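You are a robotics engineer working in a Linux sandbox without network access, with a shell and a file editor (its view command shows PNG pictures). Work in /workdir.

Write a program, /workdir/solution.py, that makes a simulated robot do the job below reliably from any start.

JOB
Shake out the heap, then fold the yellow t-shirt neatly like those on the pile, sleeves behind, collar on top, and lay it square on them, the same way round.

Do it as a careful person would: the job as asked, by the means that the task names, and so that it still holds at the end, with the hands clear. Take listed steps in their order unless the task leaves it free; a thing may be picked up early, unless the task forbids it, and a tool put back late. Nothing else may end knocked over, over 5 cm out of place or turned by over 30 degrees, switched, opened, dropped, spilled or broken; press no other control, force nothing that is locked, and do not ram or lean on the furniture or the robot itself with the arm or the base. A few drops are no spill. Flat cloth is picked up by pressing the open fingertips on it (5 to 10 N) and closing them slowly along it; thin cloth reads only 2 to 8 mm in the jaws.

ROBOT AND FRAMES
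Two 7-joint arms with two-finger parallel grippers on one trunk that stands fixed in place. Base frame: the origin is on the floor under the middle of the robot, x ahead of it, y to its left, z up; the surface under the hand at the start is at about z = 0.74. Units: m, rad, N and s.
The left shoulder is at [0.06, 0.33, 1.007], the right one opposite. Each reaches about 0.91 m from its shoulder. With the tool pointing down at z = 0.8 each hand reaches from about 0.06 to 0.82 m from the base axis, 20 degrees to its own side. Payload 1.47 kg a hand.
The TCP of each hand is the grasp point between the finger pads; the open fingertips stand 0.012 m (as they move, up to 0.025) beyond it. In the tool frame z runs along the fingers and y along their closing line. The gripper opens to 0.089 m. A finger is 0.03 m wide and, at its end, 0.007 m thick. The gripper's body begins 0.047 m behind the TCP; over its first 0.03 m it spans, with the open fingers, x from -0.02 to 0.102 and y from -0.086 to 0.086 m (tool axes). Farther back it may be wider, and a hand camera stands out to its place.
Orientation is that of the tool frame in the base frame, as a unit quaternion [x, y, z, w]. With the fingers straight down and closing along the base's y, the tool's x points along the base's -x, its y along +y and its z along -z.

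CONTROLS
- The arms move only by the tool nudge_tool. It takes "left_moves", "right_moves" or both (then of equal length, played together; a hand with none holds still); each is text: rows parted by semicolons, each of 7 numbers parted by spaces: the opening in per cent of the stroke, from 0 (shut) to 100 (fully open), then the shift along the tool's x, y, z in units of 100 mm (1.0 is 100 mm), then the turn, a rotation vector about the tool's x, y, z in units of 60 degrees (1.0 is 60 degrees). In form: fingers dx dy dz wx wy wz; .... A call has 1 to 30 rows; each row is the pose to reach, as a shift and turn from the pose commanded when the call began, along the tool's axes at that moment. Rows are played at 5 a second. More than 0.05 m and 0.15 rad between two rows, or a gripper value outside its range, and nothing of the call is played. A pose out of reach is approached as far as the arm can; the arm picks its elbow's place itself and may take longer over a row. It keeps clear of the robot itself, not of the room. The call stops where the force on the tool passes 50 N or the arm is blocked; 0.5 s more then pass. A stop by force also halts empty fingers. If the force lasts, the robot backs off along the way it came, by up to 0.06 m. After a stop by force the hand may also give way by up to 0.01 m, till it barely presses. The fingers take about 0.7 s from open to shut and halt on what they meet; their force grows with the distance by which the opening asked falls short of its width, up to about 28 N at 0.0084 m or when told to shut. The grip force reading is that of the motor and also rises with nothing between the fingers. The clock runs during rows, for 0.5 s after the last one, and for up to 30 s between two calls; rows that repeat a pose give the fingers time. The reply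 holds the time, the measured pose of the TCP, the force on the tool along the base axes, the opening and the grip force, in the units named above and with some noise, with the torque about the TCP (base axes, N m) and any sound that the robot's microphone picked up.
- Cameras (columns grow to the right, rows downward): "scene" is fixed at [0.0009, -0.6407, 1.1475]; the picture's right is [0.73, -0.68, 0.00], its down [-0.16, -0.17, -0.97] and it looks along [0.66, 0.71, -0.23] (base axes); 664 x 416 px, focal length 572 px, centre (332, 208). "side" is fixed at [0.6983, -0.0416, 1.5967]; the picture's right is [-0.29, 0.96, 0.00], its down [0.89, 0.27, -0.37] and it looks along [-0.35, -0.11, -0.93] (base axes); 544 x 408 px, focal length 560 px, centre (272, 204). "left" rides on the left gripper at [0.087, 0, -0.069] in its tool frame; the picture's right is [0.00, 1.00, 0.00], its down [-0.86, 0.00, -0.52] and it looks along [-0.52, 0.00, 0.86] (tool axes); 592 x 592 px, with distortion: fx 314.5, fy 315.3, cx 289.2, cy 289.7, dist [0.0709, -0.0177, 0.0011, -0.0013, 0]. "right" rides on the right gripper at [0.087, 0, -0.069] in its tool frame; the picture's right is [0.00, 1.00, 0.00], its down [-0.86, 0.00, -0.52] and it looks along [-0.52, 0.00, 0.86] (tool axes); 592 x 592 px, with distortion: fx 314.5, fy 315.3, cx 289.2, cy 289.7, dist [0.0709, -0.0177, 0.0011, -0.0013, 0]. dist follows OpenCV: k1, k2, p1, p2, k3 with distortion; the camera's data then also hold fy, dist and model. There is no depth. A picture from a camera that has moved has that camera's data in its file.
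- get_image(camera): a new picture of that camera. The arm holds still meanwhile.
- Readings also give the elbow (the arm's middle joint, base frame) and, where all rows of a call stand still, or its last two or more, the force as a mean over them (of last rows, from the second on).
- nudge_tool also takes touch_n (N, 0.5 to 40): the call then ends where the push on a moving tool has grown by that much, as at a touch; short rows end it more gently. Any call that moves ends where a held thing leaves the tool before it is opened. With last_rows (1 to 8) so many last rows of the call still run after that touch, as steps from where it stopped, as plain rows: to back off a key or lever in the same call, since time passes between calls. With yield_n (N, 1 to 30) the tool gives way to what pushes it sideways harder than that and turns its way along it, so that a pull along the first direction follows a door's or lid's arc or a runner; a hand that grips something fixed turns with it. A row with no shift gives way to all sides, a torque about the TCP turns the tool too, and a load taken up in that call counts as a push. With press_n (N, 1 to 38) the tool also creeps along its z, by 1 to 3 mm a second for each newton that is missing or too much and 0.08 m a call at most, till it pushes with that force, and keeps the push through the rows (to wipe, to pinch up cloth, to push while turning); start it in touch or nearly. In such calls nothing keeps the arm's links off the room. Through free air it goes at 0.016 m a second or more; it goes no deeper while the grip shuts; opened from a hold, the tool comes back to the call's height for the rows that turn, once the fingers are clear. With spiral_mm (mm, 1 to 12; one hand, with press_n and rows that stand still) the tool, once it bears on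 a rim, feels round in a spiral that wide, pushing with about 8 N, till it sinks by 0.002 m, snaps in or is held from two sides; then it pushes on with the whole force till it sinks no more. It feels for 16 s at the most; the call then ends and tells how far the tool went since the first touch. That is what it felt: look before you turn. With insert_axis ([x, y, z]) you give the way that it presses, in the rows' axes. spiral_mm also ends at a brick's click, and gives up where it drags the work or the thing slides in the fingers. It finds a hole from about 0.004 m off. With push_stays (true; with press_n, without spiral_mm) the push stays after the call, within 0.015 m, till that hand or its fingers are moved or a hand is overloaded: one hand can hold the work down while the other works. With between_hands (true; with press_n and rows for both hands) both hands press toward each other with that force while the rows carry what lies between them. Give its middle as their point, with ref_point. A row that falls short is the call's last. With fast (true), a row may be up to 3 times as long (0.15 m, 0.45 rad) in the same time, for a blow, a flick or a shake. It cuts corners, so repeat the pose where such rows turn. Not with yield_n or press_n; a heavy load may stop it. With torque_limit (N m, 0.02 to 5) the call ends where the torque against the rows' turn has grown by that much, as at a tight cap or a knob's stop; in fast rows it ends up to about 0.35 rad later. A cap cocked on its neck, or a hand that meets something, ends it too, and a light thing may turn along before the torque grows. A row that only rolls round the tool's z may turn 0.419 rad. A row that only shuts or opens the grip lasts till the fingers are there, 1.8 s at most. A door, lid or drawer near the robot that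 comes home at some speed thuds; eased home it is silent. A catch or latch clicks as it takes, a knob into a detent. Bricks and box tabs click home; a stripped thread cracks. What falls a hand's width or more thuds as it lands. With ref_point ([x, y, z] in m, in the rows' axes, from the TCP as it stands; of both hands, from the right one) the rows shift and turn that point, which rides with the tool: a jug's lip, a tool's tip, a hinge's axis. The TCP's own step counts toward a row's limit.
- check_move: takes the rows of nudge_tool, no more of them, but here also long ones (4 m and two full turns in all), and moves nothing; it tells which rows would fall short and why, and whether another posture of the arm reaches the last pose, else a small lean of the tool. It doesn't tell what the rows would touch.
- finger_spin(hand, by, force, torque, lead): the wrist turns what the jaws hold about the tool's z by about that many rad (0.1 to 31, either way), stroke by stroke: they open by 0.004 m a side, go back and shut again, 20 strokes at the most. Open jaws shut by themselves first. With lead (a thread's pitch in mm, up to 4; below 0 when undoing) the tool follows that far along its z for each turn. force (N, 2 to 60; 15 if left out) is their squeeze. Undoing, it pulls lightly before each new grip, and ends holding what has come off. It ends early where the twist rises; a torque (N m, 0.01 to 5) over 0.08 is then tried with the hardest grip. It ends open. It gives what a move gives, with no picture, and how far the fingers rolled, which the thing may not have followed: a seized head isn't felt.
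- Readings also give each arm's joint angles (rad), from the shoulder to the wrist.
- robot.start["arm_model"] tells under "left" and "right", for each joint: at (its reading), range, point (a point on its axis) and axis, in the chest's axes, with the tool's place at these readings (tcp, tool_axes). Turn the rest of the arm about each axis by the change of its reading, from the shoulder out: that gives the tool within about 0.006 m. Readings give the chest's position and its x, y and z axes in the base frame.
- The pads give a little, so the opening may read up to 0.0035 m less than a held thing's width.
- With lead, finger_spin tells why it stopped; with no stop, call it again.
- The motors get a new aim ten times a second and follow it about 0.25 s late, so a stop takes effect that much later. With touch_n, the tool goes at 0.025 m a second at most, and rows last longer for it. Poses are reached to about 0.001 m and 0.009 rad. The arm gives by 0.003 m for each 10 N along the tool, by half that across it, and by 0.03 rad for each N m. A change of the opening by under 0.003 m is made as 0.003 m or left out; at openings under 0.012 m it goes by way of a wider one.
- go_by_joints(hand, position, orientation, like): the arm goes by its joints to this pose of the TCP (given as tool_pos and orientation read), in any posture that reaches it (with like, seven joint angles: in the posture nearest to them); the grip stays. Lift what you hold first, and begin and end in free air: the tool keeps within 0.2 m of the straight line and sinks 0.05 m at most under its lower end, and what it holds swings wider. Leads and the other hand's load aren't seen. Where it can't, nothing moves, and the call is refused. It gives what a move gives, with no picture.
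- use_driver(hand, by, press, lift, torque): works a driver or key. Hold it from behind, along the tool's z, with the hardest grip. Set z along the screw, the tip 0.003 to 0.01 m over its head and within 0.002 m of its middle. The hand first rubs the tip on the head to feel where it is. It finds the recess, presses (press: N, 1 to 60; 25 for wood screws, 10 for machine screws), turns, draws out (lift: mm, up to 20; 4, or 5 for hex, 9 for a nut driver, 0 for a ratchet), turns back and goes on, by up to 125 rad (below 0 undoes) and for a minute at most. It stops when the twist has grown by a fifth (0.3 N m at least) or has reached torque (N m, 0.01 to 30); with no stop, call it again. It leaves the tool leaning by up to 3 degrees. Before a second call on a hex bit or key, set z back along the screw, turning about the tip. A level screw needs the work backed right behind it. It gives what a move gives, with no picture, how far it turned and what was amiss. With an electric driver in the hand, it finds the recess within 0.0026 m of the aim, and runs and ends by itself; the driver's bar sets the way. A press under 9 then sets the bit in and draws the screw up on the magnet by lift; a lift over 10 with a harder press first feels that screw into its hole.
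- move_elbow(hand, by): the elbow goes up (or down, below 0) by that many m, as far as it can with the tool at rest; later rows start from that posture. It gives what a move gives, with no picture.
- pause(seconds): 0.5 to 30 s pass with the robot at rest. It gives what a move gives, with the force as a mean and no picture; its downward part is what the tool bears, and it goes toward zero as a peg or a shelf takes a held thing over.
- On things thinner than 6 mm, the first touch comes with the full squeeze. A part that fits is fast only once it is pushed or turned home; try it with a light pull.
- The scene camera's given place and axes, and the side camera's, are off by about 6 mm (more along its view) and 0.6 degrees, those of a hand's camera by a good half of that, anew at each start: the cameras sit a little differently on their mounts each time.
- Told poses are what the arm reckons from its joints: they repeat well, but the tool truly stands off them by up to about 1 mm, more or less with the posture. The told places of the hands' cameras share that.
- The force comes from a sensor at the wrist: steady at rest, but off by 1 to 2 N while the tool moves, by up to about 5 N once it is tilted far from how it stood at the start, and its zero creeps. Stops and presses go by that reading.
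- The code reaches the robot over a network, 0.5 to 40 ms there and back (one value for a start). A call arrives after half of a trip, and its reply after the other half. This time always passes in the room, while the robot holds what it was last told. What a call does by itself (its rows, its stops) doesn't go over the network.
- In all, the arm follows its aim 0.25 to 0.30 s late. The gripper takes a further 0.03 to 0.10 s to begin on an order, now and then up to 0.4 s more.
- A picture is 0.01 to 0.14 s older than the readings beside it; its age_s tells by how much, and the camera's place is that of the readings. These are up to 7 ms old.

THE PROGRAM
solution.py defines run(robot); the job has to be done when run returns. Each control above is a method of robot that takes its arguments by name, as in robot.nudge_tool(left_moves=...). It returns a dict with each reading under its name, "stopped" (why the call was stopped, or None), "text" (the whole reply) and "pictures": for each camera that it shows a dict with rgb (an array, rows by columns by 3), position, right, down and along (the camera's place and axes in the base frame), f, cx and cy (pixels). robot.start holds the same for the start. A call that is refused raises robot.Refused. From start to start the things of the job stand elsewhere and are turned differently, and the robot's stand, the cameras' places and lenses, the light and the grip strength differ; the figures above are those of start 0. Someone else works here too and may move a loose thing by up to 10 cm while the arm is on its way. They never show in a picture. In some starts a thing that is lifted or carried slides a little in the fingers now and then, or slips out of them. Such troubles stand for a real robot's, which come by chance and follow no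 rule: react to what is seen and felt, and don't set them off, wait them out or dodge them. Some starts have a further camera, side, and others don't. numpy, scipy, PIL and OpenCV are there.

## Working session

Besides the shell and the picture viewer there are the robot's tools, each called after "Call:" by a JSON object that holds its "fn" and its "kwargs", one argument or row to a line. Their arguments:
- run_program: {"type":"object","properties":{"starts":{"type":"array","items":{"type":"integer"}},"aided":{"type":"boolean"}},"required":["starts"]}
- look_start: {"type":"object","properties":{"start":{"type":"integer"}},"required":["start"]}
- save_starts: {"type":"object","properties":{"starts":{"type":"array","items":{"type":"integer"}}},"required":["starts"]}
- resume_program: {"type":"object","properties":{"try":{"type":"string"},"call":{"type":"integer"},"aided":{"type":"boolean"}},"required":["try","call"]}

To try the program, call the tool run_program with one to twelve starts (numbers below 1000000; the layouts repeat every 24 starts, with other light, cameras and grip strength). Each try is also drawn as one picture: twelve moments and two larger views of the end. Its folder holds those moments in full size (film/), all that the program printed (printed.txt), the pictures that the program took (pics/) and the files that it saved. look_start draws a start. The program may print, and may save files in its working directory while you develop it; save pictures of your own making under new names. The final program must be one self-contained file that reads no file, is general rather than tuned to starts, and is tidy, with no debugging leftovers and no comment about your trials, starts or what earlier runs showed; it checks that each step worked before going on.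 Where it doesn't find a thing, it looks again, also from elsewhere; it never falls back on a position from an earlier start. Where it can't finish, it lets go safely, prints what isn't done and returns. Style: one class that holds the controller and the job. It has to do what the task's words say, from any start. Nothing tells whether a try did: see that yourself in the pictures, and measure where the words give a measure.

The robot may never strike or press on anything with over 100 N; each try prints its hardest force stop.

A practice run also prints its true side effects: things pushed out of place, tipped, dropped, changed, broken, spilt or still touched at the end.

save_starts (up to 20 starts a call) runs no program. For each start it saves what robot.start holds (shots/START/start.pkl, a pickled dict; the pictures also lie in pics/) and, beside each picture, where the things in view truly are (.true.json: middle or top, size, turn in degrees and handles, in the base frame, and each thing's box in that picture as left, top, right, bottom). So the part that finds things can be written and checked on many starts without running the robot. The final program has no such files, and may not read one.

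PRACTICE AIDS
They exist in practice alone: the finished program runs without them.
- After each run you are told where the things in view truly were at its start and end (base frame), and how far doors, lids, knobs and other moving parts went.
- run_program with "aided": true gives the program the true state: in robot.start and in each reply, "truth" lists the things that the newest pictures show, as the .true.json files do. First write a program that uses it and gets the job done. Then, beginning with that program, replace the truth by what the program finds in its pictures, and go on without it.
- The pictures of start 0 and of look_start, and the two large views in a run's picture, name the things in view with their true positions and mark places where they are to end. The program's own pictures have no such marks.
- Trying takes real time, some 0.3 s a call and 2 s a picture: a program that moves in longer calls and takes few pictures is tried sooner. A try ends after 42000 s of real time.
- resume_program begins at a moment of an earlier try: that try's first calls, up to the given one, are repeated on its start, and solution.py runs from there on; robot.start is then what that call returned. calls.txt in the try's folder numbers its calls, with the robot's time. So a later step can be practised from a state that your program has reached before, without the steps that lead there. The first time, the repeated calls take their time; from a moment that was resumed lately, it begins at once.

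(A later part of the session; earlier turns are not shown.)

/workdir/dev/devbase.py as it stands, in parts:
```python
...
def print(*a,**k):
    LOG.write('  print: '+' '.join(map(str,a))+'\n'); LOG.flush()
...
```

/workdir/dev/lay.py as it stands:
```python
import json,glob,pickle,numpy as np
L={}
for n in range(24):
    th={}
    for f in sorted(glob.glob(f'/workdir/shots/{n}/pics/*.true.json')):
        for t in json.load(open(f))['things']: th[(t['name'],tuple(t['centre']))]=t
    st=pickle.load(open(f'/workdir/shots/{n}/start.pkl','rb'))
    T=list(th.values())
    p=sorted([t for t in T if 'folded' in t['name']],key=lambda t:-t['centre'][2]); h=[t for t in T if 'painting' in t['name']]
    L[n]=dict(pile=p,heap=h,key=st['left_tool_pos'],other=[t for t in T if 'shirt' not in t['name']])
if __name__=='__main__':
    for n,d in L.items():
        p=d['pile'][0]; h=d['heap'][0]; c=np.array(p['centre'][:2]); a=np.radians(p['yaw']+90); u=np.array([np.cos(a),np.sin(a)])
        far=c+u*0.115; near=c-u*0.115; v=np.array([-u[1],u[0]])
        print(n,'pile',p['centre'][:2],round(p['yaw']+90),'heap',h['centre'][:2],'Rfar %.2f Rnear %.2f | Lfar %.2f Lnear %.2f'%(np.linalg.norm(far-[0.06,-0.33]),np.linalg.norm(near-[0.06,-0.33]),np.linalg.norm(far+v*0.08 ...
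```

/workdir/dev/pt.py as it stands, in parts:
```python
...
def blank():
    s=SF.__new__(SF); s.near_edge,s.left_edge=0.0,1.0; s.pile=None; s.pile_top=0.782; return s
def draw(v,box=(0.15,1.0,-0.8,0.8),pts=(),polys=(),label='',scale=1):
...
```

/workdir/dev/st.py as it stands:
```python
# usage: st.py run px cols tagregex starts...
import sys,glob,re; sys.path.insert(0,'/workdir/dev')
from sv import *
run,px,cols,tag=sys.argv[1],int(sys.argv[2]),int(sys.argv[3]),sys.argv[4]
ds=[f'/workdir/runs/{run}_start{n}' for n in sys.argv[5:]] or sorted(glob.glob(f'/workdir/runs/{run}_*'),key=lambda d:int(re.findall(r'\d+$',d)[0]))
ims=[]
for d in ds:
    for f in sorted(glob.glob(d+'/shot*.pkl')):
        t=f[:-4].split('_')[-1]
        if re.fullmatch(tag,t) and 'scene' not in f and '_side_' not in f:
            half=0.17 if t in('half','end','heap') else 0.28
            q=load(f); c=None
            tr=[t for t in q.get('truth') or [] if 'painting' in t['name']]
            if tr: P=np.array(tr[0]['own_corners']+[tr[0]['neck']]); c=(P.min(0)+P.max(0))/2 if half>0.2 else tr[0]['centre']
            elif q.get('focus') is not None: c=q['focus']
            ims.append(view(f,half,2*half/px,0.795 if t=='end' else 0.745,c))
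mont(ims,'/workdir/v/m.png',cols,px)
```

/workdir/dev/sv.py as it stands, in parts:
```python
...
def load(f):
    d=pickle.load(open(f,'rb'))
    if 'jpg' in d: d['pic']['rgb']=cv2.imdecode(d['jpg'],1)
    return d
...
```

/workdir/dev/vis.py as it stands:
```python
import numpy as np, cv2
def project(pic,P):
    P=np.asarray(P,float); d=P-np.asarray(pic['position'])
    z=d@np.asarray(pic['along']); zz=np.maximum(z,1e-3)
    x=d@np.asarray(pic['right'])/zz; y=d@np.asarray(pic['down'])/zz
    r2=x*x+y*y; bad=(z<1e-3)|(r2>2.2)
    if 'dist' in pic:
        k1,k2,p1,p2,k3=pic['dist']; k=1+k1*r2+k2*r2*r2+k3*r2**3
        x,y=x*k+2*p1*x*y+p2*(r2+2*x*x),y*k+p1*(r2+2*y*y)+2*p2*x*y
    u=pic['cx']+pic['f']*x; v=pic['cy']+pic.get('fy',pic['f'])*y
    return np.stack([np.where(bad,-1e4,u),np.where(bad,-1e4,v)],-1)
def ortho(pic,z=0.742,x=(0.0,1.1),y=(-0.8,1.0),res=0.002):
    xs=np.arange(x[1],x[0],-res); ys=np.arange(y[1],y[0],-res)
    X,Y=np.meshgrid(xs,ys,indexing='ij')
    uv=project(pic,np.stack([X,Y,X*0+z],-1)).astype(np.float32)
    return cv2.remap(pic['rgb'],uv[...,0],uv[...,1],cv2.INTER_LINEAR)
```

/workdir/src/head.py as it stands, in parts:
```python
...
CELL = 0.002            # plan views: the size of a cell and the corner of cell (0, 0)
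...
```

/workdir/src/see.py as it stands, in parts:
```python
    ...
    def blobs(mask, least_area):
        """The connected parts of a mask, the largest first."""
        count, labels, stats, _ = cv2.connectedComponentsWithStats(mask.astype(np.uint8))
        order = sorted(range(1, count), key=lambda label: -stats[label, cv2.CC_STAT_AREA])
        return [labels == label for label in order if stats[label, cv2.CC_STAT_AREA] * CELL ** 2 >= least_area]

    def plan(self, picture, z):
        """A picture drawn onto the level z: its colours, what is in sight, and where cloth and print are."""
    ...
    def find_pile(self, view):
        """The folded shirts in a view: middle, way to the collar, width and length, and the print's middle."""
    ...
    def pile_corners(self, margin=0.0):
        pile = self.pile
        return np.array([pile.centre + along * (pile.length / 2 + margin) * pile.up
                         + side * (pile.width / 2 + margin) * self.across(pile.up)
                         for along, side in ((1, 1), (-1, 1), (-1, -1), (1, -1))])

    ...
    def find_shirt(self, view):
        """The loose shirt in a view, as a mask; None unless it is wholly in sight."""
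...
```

View /workdir/start0/pics/000_side.png

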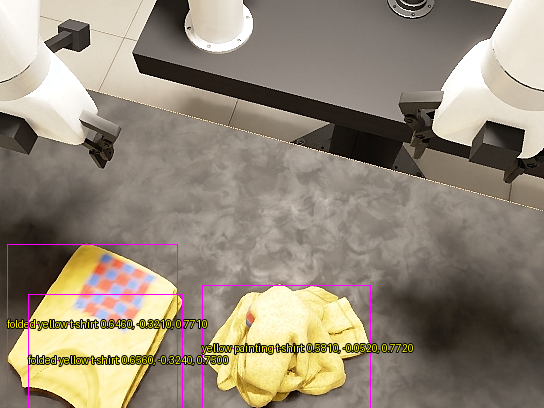

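```bash
cd /workdir/dev; python3 st.py 010 330 4 'lay2|side1' 0 3 5 14; cat sv.py mock.py | head -150
```

```text
import sys,glob,pickle; sys.path.insert(0,'/workdir/dev')
from vis import *; from mont import mont
def load(f):
    d=pickle.load(open(f,'rb'))
    if 'jpg' in d: d['pic']['rgb']=cv2.imdecode(d['jpg'],1)
    return d
def view(f,half=0.33,res=0.0011,z=0.745,c=None):
    d=load(f); t=[t for t in d.get('truth') or [] if 'painting' in t['name']]
    if c is None:
        if t: c=t[0]['centre']
        else:
            p=d['pic']; a=np.array(p['along'])-0.28*np.array(p['down']); c=np.array(p['position'])+a*(z-p['position'][2])/a[2]
    o=ortho(d['pic'],z,(c[0]-half,c[0]+half),(c[1]-half,c[1]+half),res)[:,:,::-1].copy()
    if t:
        for i,p in enumerate(t[0]['own_corners']+[t[0]['neck']]):
            cv2.circle(o,(int((c[1]+half-p[1])/res),int((c[0]+half-p[0])/res)),2,(255,0,0),-1)
    cv2.putText(o,f.split('/')[-2].replace('start','')+' '+f.split('/')[-1][5:-4],(5,14),0,0.45,(0,0,255),1)
    return o
if __name__=='__main__':
    mont([view(f,float(sys.argv[3]),float(sys.argv[3])*2/int(sys.argv[2])) for f in sys.argv[4:]],'/workdir/v/m.png',int(sys.argv[1]),int(sys.argv[2]))
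import numpy as np, pickle, json, glob, sys
from scipy.spatial.transform import Rotation as Rot
from kin import Arm
def segdist(a,b,c,d):
    t=np.linspace(0,1,12)[:,None]; return np.linalg.norm((a+(b-a)*t)[:,None]-(c+(d-c)*t)[None],axis=2).min()
class Mock:
    class Refused(Exception): pass
    def __init__(s,n,truth=None,pics=None):
        s.start=pickle.load(open(f'/workdir/shots/{n}/start.pkl','rb'))
        th={}
        for f in sorted(glob.glob(f'/workdir/shots/{n}/pics/*.true.json')):
            for t in json.load(open(f))['things']: th[(t['name'],tuple(t['centre']))]=t
        s.start['truth']=list(th.values()); s.truth=truth; s.pics=pics
        s.arm={h:Arm(h,s.start) for h in('left','right')}; s.q={h:s.arm[h].at.copy() for h in s.arm}
        s.t=0; s.gap={h:0.089 for h in s.arm}; s.nshot=0; s.minclear=9; s.calls=0; s.note=[]
    def state(s,text=''):
        d={'t':s.t,'stopped':None,'text':text or 't:','pictures':{}}
        for h,a in s.arm.items():
            x,R,P,A=a.fk(s.q[h]); d[h+'_tool_pos']=list(x); d[h+'_orientation']=list(Rot.from_matrix(R).as_quat())
            d[h+'_force']=[0,0,0]; d[h+'_finger_gap']=max(s.gap[h],0.004); d[h+'_grip_force']=20*(s.gap[h]<0.003); d[h+'_joint angles']=list(s.q[h]); d[h+'_elbow']=list(P[3])
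        return d
    def caps(s,h):
        x,R,P,A=s.arm[h].fk(s.q[h]); T=lambda v:x+R@np.array(v)
        return [(P[0]-[0,0,0.27],P[0],0.065),(P[0],P[3],0.06),(P[3],P[5],0.055),(P[5],P[6],0.05),(P[6],T([0,0,-0.08]),0.045),
                (T([0,-0.06,-0.05]),T([0,0.06,-0.05]),0.025),(T([0,0,-0.1]),T([0.087,0,-0.07]),0.02),(T([0,0,-0.05]),T([0,0,0.02]),0.018)]
    def nudge_tool(s,left_moves=None,right_moves=None,fast=False,**kw):
        s.calls+=1
        mv={h:np.array([[float(v) for v in r.split()] for r in m.split(';')]) for h,m in(('left',left_moves),('right',right_moves)) if m}
        n=len(next(iter(mv.values()))); assert n<=30 and all(len(m)==n for m in mv.values())
        k=3 if fast else 1; P0={h:s.arm[h].fk(s.q[h])[:2] for h in mv}
        for h,m in mv.items():
            assert m[:,0].min()>=0 and m[:,0].max()<=100
            d=np.linalg.norm(np.diff(np.r_[np.zeros((1,3)),m[:,1:4]*0.1],axis=0),axis=1)
            r=Rot.from_rotvec(np.r_[np.zeros((1,3)),m[:,4:]*np.pi/3]); a=(r[:-1].inv()*r[1:]).magnitude()
            if d.max()>0.05*k or a.max()>0.15*k: raise s.Refused('step %.3f %.3f'%(d.max(),a.max()))
        for i in range(n):
            for h,m in mv.items():
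                x,R=P0[h]; p=x+R@m[i,1:4]*0.1; Rr=R@Rot.from_rotvec(m[i,4:]*np.pi/3).as_matrix()
                q,e=s.arm[h].ik(p,Rr,s.q[h]); s.q[h]=q; s.gap[h]=m[i,0]*0.00089
                if e>0.004 or abs(q[6])>3.05:
                    return s.state('%s hand out of reach, short by: row %d e=%.3f q=%s p=%s'%(h,i,e,q.round(2),p.round(3)))
            c=min(segdist(a,b,c,d)-r1-r2 for a,b,r1 in s.caps('left') for c,d,r2 in s.caps('right'))
            if c<0.02: s.note.append((s.calls,round(c,3)))
            s.minclear=min(s.minclear,c)
            s.t+=0.2
        s.t+=0.5
        return s.state()
    def pause(s,seconds): s.t+=seconds; return s.state()
    def get_image(s,camera):
        s.nshot+=1
        return {'pictures':{camera:{}},'truth':s.truth(s) if s.truth else s.start['truth']}
```

View /workdir/v/m.png

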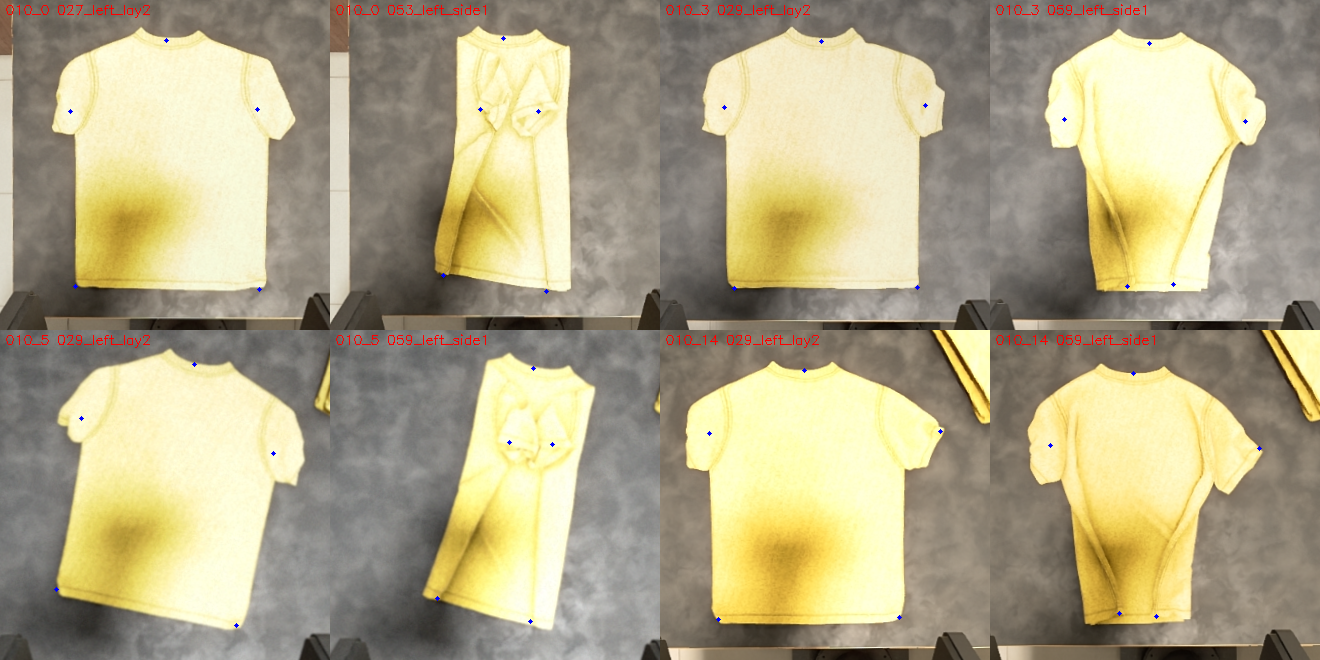

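```bash
cd /workdir; grep -B3 -A2 "stopped in.*force on the tool passed\|50 N\|limit" runs/010_start2/log.txt runs/010_start10/log.txt | cut -c1-260 | head -40; echo; sed -n '10,16p;34,42p' runs/010_start3/log.txt | cut -c1-250; grep -A3 "press_n" runs/010_start5/log.txt | cut -c1-200 | tail -22
```

```text
runs/010_start2/log.txt-[57 123.3|1624]   . nudge 4 {'press_n': 7} L[0.319 0.458 0.766] F[-6.9, -2.6, 16.9] g0.0417/3 q(-0.0 -0.1 -0.5 2.9 0.0 0.3 0.5)
runs/010_start2/log.txt-[58 124.9|1649]   . nudge 8  L[0.324 0.458 0.766] F[-0.2, -1.1, 2.3] g0.0201/1 q(-0.0 -0.1 -0.5 2.9 -0.0 0.3 0.5)
runs/010_start2/log.txt-[58 124.9|1649]   >> stops so far: 1, the hardest at 69 N
runs/010_start2/log.txt:[58 124.9|1649]   >> stopped in row 5 (left hand): the force on the tool passed its limit at 69 N (the readings are from after the stop); the commanded pose is now the measured one
runs/010_start2/log.txt-[59 129.0|1781]   . nudge 18  L[0.668 0.239 0.784] F[-0.3, -0.1, -0.1] g0.0027/8 q(0.2 0.7 -0.1 1.7 0.1 0.7 1.1)
runs/010_start2/log.txt-[59 129.0|1781]   >> stops so far: 1, the hardest at 69 N
--
runs/010_start10/log.txt-[56 112.4|1392]   . nudge 4 {'press_n': 7} L[0.312 0.429 0.767] F[-2.2, -2.3, 8.8] g0.0400/1 q(-0.6 -0.2 0.3 3.0 0.4 0.3 0.7)
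runs/010_start10/log.txt-[57 113.6|1414]   . nudge 8  L[0.314 0.430 0.767] F[0.0, 0.0, 2.9] g0.0281/1 q(-0.6 -0.2 0.3 3.0 0.3 0.3 0.8)
runs/010_start10/log.txt-[57 113.6|1414]   >> stops so far: 1, the hardest at 51 N
runs/010_start10/log.txt:[57 113.6|1414]   >> stopped in row 4 (left hand): the force on the tool passed its limit at 51 N (the readings are from after the stop); the commanded pose is now the measured one
runs/010_start10/log.txt-[58 117.9|1431]   . nudge 18  L[0.714 0.363 0.785] F[-0.2, -0.7, -0.3] g0.0000/23 q(-0.3 0.8 0.4 1.5 -0.3 0.8 1.5)
runs/010_start10/log.txt-[58 117.9|1431]   >> stops so far: 1, the hardest at 51 N

[8 10.9|50]   . nudge 3  L[0.520 0.251 0.775] F[0.0, -0.1, 0.2] g0.0401/0 q(0.5 0.3 -0.3 2.2 0.2 0.6 1.7) R[0.547 0.041 0.776] F[-0.1, -0.3, 0.1] g0.0401/0 q(0.6 0.7 0.1 1.6 -0.1 0.8 -1.0)
[9 12.3|88]   . nudge 4 {'press_n': 7} L[0.521 0.250 0.767] F[-1.5, 0.5, 6.8] g0.0405/2 q(0.5 0.4 -0.3 2.2 0.2 0.6 1.7) R[0.549 0.041 0.768] F[-0.2, -0.7, 5.3] g0.0405/0 q(0.6 0.7 0.1 1.6 -0.1 0.8 -1.0)
[10 15.3|168]   . nudge 7 {'press_n': 7} L[0.520 0.250 0.769] F[-2.0, -0.3, 6.7] g0.0120/1 q(0.5 0.3 -0.3 2.3 0.2 0.6 1.7) R[0.550 0.042 0.769] F[1.1, -0.3, 7.5] g0.0123/3 q(0.6 0.7 0.1 1.6 -0.1 0.8 -1.0)
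[11 20.9|338]   . nudge 1  L[0.520 0.250 0.768] F[-1.7, -0.1, 7.6] g0.0040/5 q(0.5 0.4 -0.3 2.3 0.2 0.6 1.7) R[0.550 0.041 0.769] F[1.8, -0.3, 7.2] g0.0068/11 q(0.6 0.7 0.1 1.6 -0.1 0.8 -1.0)
[12 23.9|418]   . nudge 12  L[0.432 0.425 1.172] F[-0.1, -0.4, -0.1] g0.0036/5 q(0.4 -0.3 -0.5 1.7 -0.1 1.7 1.5) R[0.432 0.029 1.169] F[0.0, 0.6, -0.7] g0.0065/11 q(0.6 0.2 0.2 1.1 -0.0 1.8 -0.8)
[13 25.9|478]   . nudge 17 {'touch_n': 2.5} L[0.432 0.451 1.172] F[-0.2, -2.3, -0.1] g0.0036/5 q(0.3 -0.3 -0.5 1.7 -0.1 1.7 1.4) R[0.433 0.004 1.171] F[0.2, 2.1, -0.6] g0.0065/10 q(0.6 0.2 0.1 1.2 -0.0 1.7 -0.8)
[13 25.9|478]   >> stopped in row 8 (right hand): the force on the tool changed by as much as was asked; the commanded pose now lies on the row's line, as far along as the tool got
  print: namespace(origin=array([0.31692287, 0.22871988]), up=array([ 0.99993328, -0.01155116]), half=np.float64(0.1645), length=np.float64(0.438))
[30 71.0|1078]   . nudge 3 {'fast': True} L[0.339 0.069 0.891] F[0.0, 0.0, 0.0] g0.0395/0 q(0.8 -0.2 -0.1 2.5 -0.0 0.9 0.8) R[0.359 -0.360 1.101] F[0.2, 0.0, -0.2] g0.0887/0 q(0.2 -0.6 -0.2 2.2 -0.1 1.6 0.4)
[31 72.3|1085]   . nudge 3  L[0.339 0.069 0.771] F[0.1, 0.0, 0.1] g0.0395/0 q(0.8 0.1 -0.1 2.6 0.0 0.5 0.7)
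[32 73.7|1101]   . nudge 4 {'press_n': 7} L[0.339 0.068 0.766] F[-2.2, 1.6, 9.1] g0.0405/2 q(0.8 0.1 -0.1 2.6 0.0 0.4 0.7)
[33 75.7|1130]   . nudge 7 {'press_n': 7} L[0.340 0.080 0.767] F[-0.2, -1.6, 5.2] g0.0116/1 q(0.8 0.1 -0.1 2.6 0.0 0.4 0.7)
[34 81.3|1222]   . nudge 1  L[0.340 0.082 0.767] F[-0.8, 1.3, 6.6] g0.0032/8 q(0.8 0.1 -0.1 2.6 0.0 0.4 0.7)
[35 83.1|1253]   . nudge 6  L[0.340 0.194 0.775] F[-0.1, -0.4, 0.3] g0.0032/7 q(0.6 -0.1 -0.2 2.8 -0.0 0.4 0.5)
[36 85.5|1271]   . nudge 4  L[0.341 0.201 0.826] F[-0.1, 0.0, 0.2] g0.0279/0 q(0.6 -0.3 -0.2 2.8 -0.1 0.6 0.5)
[37 87.8|1274]   . nudge 4 {'fast': True} L[0.642 0.027 0.893] F[0.1, 0.2, -0.1] g0.0405/0 q(0.6 0.7 -0.2 1.2 0.1 1.2 0.4) R[0.359 -0.360 1.101] F[0.0, -0.3, -0.3] g0.0887/0 q(0.2 -0.6 -0.2 2.2 -0.1 1.6 0.4)
[48 98.9|1376]   . nudge 7 {'press_n': 7} L[0.630 0.347 0.768] F[0.1, 0.7, 5.5] g0.0115/0 q(0.1 0.6 -0.1 1.8 0.1 0.7 -0.3)
[49 104.4|1499]   . nudge 1  L[0.630 0.346 0.767] F[-1.0, -1.3, 6.2] g0.0036/9 q(0.1 0.6 -0.1 1.8 0.1 0.7 -0.3)
[50 107.2|1546]   . nudge 11  L[0.584 0.134 0.775] F[-0.2, 1.0, 1.4] g0.0036/9 q(0.4 0.6 -0.0 1.9 0.0 0.7 0.1)
[51 108.7|1573]   . nudge 4  L[0.582 0.126 0.825] F[0.0, 0.0, -0.2] g0.0288/0 q(0.4 0.5 -0.0 1.8 0.0 0.8 0.2)
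--
[54 112.5|1581]   . nudge 4 {'press_n': 7} L[0.354 0.360 0.765] F[-0.1, -0.1, 1.6] g0.0400/0 q(0.2 -0.1 -0.3 2.9 -0.1 0.4 -0.2)
[55 115.0|1585]   . nudge 7 {'press_n': 7} L[0.351 0.346 0.765] F[0.8, 0.9, 4.9] g0.0122/0 q(0.2 -0.1 -0.3 2.9 -0.1 0.4 -0.2)
[56 116.1|1587]   . nudge 1  L[0.350 0.346 0.764] F[-1.4, -1.3, 5.6] g0.0000/23 q(0.2 -0.1 -0.3 2.9 -0.1 0.4 -0.2)
[57 118.3|1609]   . nudge 4  L[0.349 0.338 0.813] F[-0.1, -0.2, 0.0] g0.0281/0 q(0.2 -0.3 -0.2 2.9 -0.1 0.6 -0.1)
[58 120.2|1613]   . nudge 7 {'fast': True} L[0.360 0.186 1.196] F[0.0, -0.2, 0.2] g0.0889/0 q(0.2 -0.8 0.2 2.2 -0.0 1.3 0.4) R[0.362 -0.360 1.101] F[0.0, -0.1, 0.1] g0.0889/0 q(0.6 -0.7 -0.5 2.2 -0.3 
--
[62 124.5|1635]   . nudge 4 {'press_n': 7} L[0.305 0.205 0.768] F[0.1, 0.0, 0.4] g0.0400/0 q(0.7 -0.2 -0.3 3.0 -0.3 0.2 -1.1)
[63 126.4|1668]   . nudge 7 {'press_n': 7} L[0.319 0.202 0.766] F[-1.4, 0.2, 4.3] g0.0112/1 q(0.7 -0.2 -0.3 3.0 -0.3 0.2 -1.1)
[64 132.0|1867]   . nudge 1  L[0.319 0.202 0.766] F[-0.5, 0.7, 6.3] g0.0029/6 q(0.7 -0.2 -0.3 3.0 -0.3 0.2 -1.1)
[65 136.3|2078]   . nudge 18  L[0.710 0.117 0.782] F[-0.5, 0.0, 0.2] g0.0022/4 q(0.5 0.9 -0.3 1.3 0.3 0.9 -1.6)
[66 138.0|2138]   . nudge 4  L[0.718 0.115 0.832] F[-0.2, 0.2, 0.5] g0.0281/0 q(0.5 0.9 -0.3 1.2 0.2 1.0 -1.6)
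--
[71 146.3|2248]   . nudge 4 {'press_n': 7} R[0.468 0.169 0.771] F[-1.4, -0.4, 5.9] g0.0497/1 q(1.1 0.8 -0.2 1.6 -0.2 0.7 -0.3)
[72 148.3|2321]   . nudge 7 {'press_n': 7} R[0.484 0.166 0.769] F[-2.7, 0.2, 6.7] g0.0115/1 q(1.0 0.8 -0.2 1.5 -0.2 0.7 -0.3)
[73 149.6|2373]   . nudge 1  R[0.486 0.165 0.769] F[0.1, 0.6, 5.0] g0.0040/28 q(1.0 0.8 -0.2 1.5 -0.2 0.7 -0.3)
[74 152.6|2476]   . nudge 12  R[0.640 0.127 1.077] F[0.9, -0.2, -1.0] g0.0040/28 q(0.7 0.7 -0.0 0.8 0.0 1.2 -0.7)
[75 157.5|2620]   . nudge 21  R[0.772 -0.156 1.091] F[-0.1, -0.1, -0.3] g0.0040/28 q(0.5 0.7 -0.5 0.9 0.4 1.1 1.4)
```

```bash
cd /workdir/dev; python3 lay.py; python3 -c "
import pickle
s=pickle.load(open('/workdir/shots/0/start.pkl','rb'))
for j in s['arm_model']['left']['joints'] if 'joints' in s['arm_model']['left'] else s['arm_model']['left'].items(): print(j)
"; cat kin.py
```

```text
0 pile [0.646, -0.321] -9 heap [0.581, -0.052] Rfar 0.70 Rnear 0.47 | Lfar 0.92 Lnear 0.74 [0.3832, 0.0826, 1.0666]
1 pile [0.613, -0.133] -17 heap [0.463, 0.067] Rfar 0.68 Rnear 0.50 | Lfar 0.80 Lnear 0.58 [0.4379, 0.3295, 1.0164]
2 pile [0.654, 0.011] -24 heap [0.519, 0.293] Rfar 0.76 Rnear 0.62 | Lfar 0.79 Lnear 0.56 [0.4155, 0.4876, 1.0185]
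3 pile [0.655, -0.157] -3 heap [0.518, 0.137] Rfar 0.73 Rnear 0.51 | Lfar 0.82 Lnear 0.63 [0.3674, 0.2824, 1.0992]
4 pile [0.505, -0.189] 1 heap [0.56, 0.101] Rfar 0.58 Rnear 0.36 | Lfar 0.71 Lnear 0.55 [0.4444, 0.2339, 1.0374]
5 pile [0.713, -0.182] -17 heap [0.483, 0.07] Rfar 0.77 Rnear 0.57 | Lfar 0.92 Lnear 0.69 [0.3868, 0.2535, 1.0582]
6 pile [0.713, -0.176] -2 heap [0.581, 0.128] Rfar 0.78 Rnear 0.56 | Lfar 0.88 Lnear 0.69 [0.38, 0.2641, 1.0958]
7 pile [0.655, -0.275] -2 heap [0.461, -0.027] Rfar 0.71 Rnear 0.48 | Lfar 0.89 Lnear 0.71 [0.3684, 0.1323, 1.1017]
8 pile [0.538, 0.064] 21 heap [0.565, 0.36] Rfar 0.73 Rnear 0.51 | Lfar 0.58 Lnear 0.41 [0.4396, 0.4669, 1.0177]
9 pile [0.559, -0.308] 15 heap [0.579, -0.049] Rfar 0.61 Rnear 0.39 | Lfar 0.79 Lnear 0.70 [0.3748, 0.1136, 1.0854]
10 pile [0.602, 0.001] -10 heap [0.463, 0.297] Rfar 0.73 Rnear 0.55 | Lfar 0.72 Lnear 0.50 [0.4188, 0.4854, 1.0467]
11 pile [0.59, -0.236] 17 heap [0.529, -0.003] Rfar 0.65 Rnear 0.42 | Lfar 0.77 Lnear 0.66 [0.439, 0.147, 1.0521]
12 pile [0.642, -0.446] 17 heap [0.63, -0.202] Rfar 0.70 Rnear 0.50 | Lfar 0.94 Lnear 0.86 [0.4617, 0.0353, 0.9824]
13 pile [0.592, -0.341] -15 heap [0.56, -0.118] Rfar 0.64 Rnear 0.42 | Lfar 0.91 Lnear 0.72 [0.3806, 0.0924, 1.0923]
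('at', [0.65747, -0.24522, -0.00367, 2.01271, 0.0, 1.37305, -2.48605])
('range', [[-3.05433, 3.05433], [-2.02458, 2.05949], [-3.05433, 3.05433], [-0.05236, 3.15905], [-3.05433, 3.05433], [-1.65806, 3.10669], [-3.05433, 3.05433]])
('point', [[0.06, 0.33, 0.0], [0.06, 0.33, 0.0], [0.0037, 0.3735, 0.2842], [0.0441, 0.3425, 0.297], [0.3227, 0.129, 0.3061], [0.3227, 0.129, 0.3061], [0.3831, 0.0826, 0.2092]])
('axis', [[0.0, 0.0, -1.0], [0.6111, 0.7915, 0.0], [0.1922, -0.1484, -0.9701], [0.6084, 0.7937, -0.0009], [-0.7783, 0.5968, 0.1953], [0.6084, 0.7937, -0.0009], [-0.0005, 0.0014, 1.0]])
('slides', [False, False, False, False, False, False, False])
('tcp', [0.3832, 0.0824, 0.0594])
('tool_axes', [[-1.0, -0.0015, -0.0005], [-0.0015, 1.0, -0.0015], [0.0005, -0.0014, -1.0]])
import numpy as np, pickle
from scipy.spatial.transform import Rotation as Rot
D=pickle.load(open('/workdir/shots/0/start.pkl','rb'))
class Arm:
    def __init__(s,h,d=D):
        m=d['arm_model'][h]; s.at=np.array(m['at']); s.rng=np.array(m['range']); o=np.array(d['chest position'])
        s.pt=np.array(m['point'])+o; s.ax=np.array(m['axis']); s.ax/=np.linalg.norm(s.ax,axis=1)[:,None]
        s.tcp=np.array(m['tcp'])+o; s.R=Rot.from_matrix(np.array(m['tool_axes']).T).as_matrix()
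    def fk(s,q):
        R=np.eye(3); t=np.zeros(3); P=[];A=[]
        Rs=Rot.from_rotvec(s.ax*(q-s.at)[:,None]).as_matrix()
        for i in range(7):
            P.append(R@s.pt[i]+t); A.append(R@s.ax[i])
            t=t+R@(s.pt[i]-Rs[i]@s.pt[i]); R=R@Rs[i]
        return R@s.tcp+t,R@s.R,np.array(P),np.array(A)
    def ik(s,p,R,q=None,it=60):
        q=s.at.copy() if q is None else np.array(q,float)
        for k in range(it):
            x,Rx,P,A=s.fk(q)
            e=np.r_[p-x,0.3*Rot.from_matrix(R@Rx.T).as_rotvec()]
            if np.linalg.norm(e)<2e-4 and k>1: break
            J=np.r_[np.cross(A,x-P).T,0.3*A.T]
            dq=J.T@np.linalg.solve(J@J.T+4e-4*np.eye(6),e)
            if k<2: N=np.eye(7)-np.linalg.pinv(J)@J; dq+=N@np.r_[0,0,-0.3*q[2],0,0,0,0]
            dq*=min(1,0.3/np.abs(dq).max())
            q=q+dq; q[:6]=np.clip(q[:6],s.rng[:6,0],s.rng[:6,1])
        return q,np.linalg.norm(e)
if __name__=='__main__':
    from base import down
    a=Arm('left')
    x,R,P,A=a.fk(np.zeros(7)); print(x.round(3),R.round(2),P.round(3),A.round(2))
    for z in (0.75,0.8,0.9,1.0,1.1,1.2,1.3,1.4,1.5,1.6):
        out=[]
        for pitch in (-20,0,15,30,45,60,75,90,120):
            q=None; best=None
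            for r in np.arange(0.4,1.0,0.01):
                q,e=a.ik(np.array([0.06+r,0.33,z]),down(180,-pitch).as_matrix(),q)
                if e<1e-3: best=r
                elif best: break
            out.append('%d:%.2f'%(pitch,best or 0))
        print(z,*out)Traceback (most recent call last):
  File "/workdir/dev/lay.py", line 13, in <module>
    p=d['pile'][0]; h=d['heap'][0]; c=np.array(p['centre'][:2]); a=np.radians(p['yaw']+90); u=np.array([np.cos(a),np.sin(a)])
      ~~~~~~~~~^^^
IndexError: list index out of range
```

```bash
cd /workdir/dev; cat > q1.py <<'E'
from pt import *
import re
d='/workdir/runs/010_start1'
s=blank(); s.near_edge,s.left_edge=0.2,0.526
fs=sorted(glob.glob(d+'/shot*.pkl')); print(fs)
P=[p for f in fs[:2] for p in s.find_pile(s.plan(load(f)['pic'],0.782))]; s.pile=P[-1]
v=s.plan(load(fs[2])['pic'],0.745); print(s.find_shirt(v) is None,[ (m.sum()*CELL**2,v.yellow[m].mean()) for m in s.blobs(v.cloth,0.005)])
cv2.imwrite('/workdir/v/m.png',draw(v,(0.15,0.85,-0.35,0.5),polys=[s.pile_corners(0.014)]))
E
python3 q1.py
```

```text
['/workdir/runs/010_start1/shot_003_left_over.pkl', '/workdir/runs/010_start1/shot_004_right_over.pkl', '/workdir/runs/010_start1/shot_006_left_heap.pkl']
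True [(np.float64(0.033616), np.float64(0.8930271299381247)), (np.float64(0.018704), np.float64(0.6798545765611634))]
```

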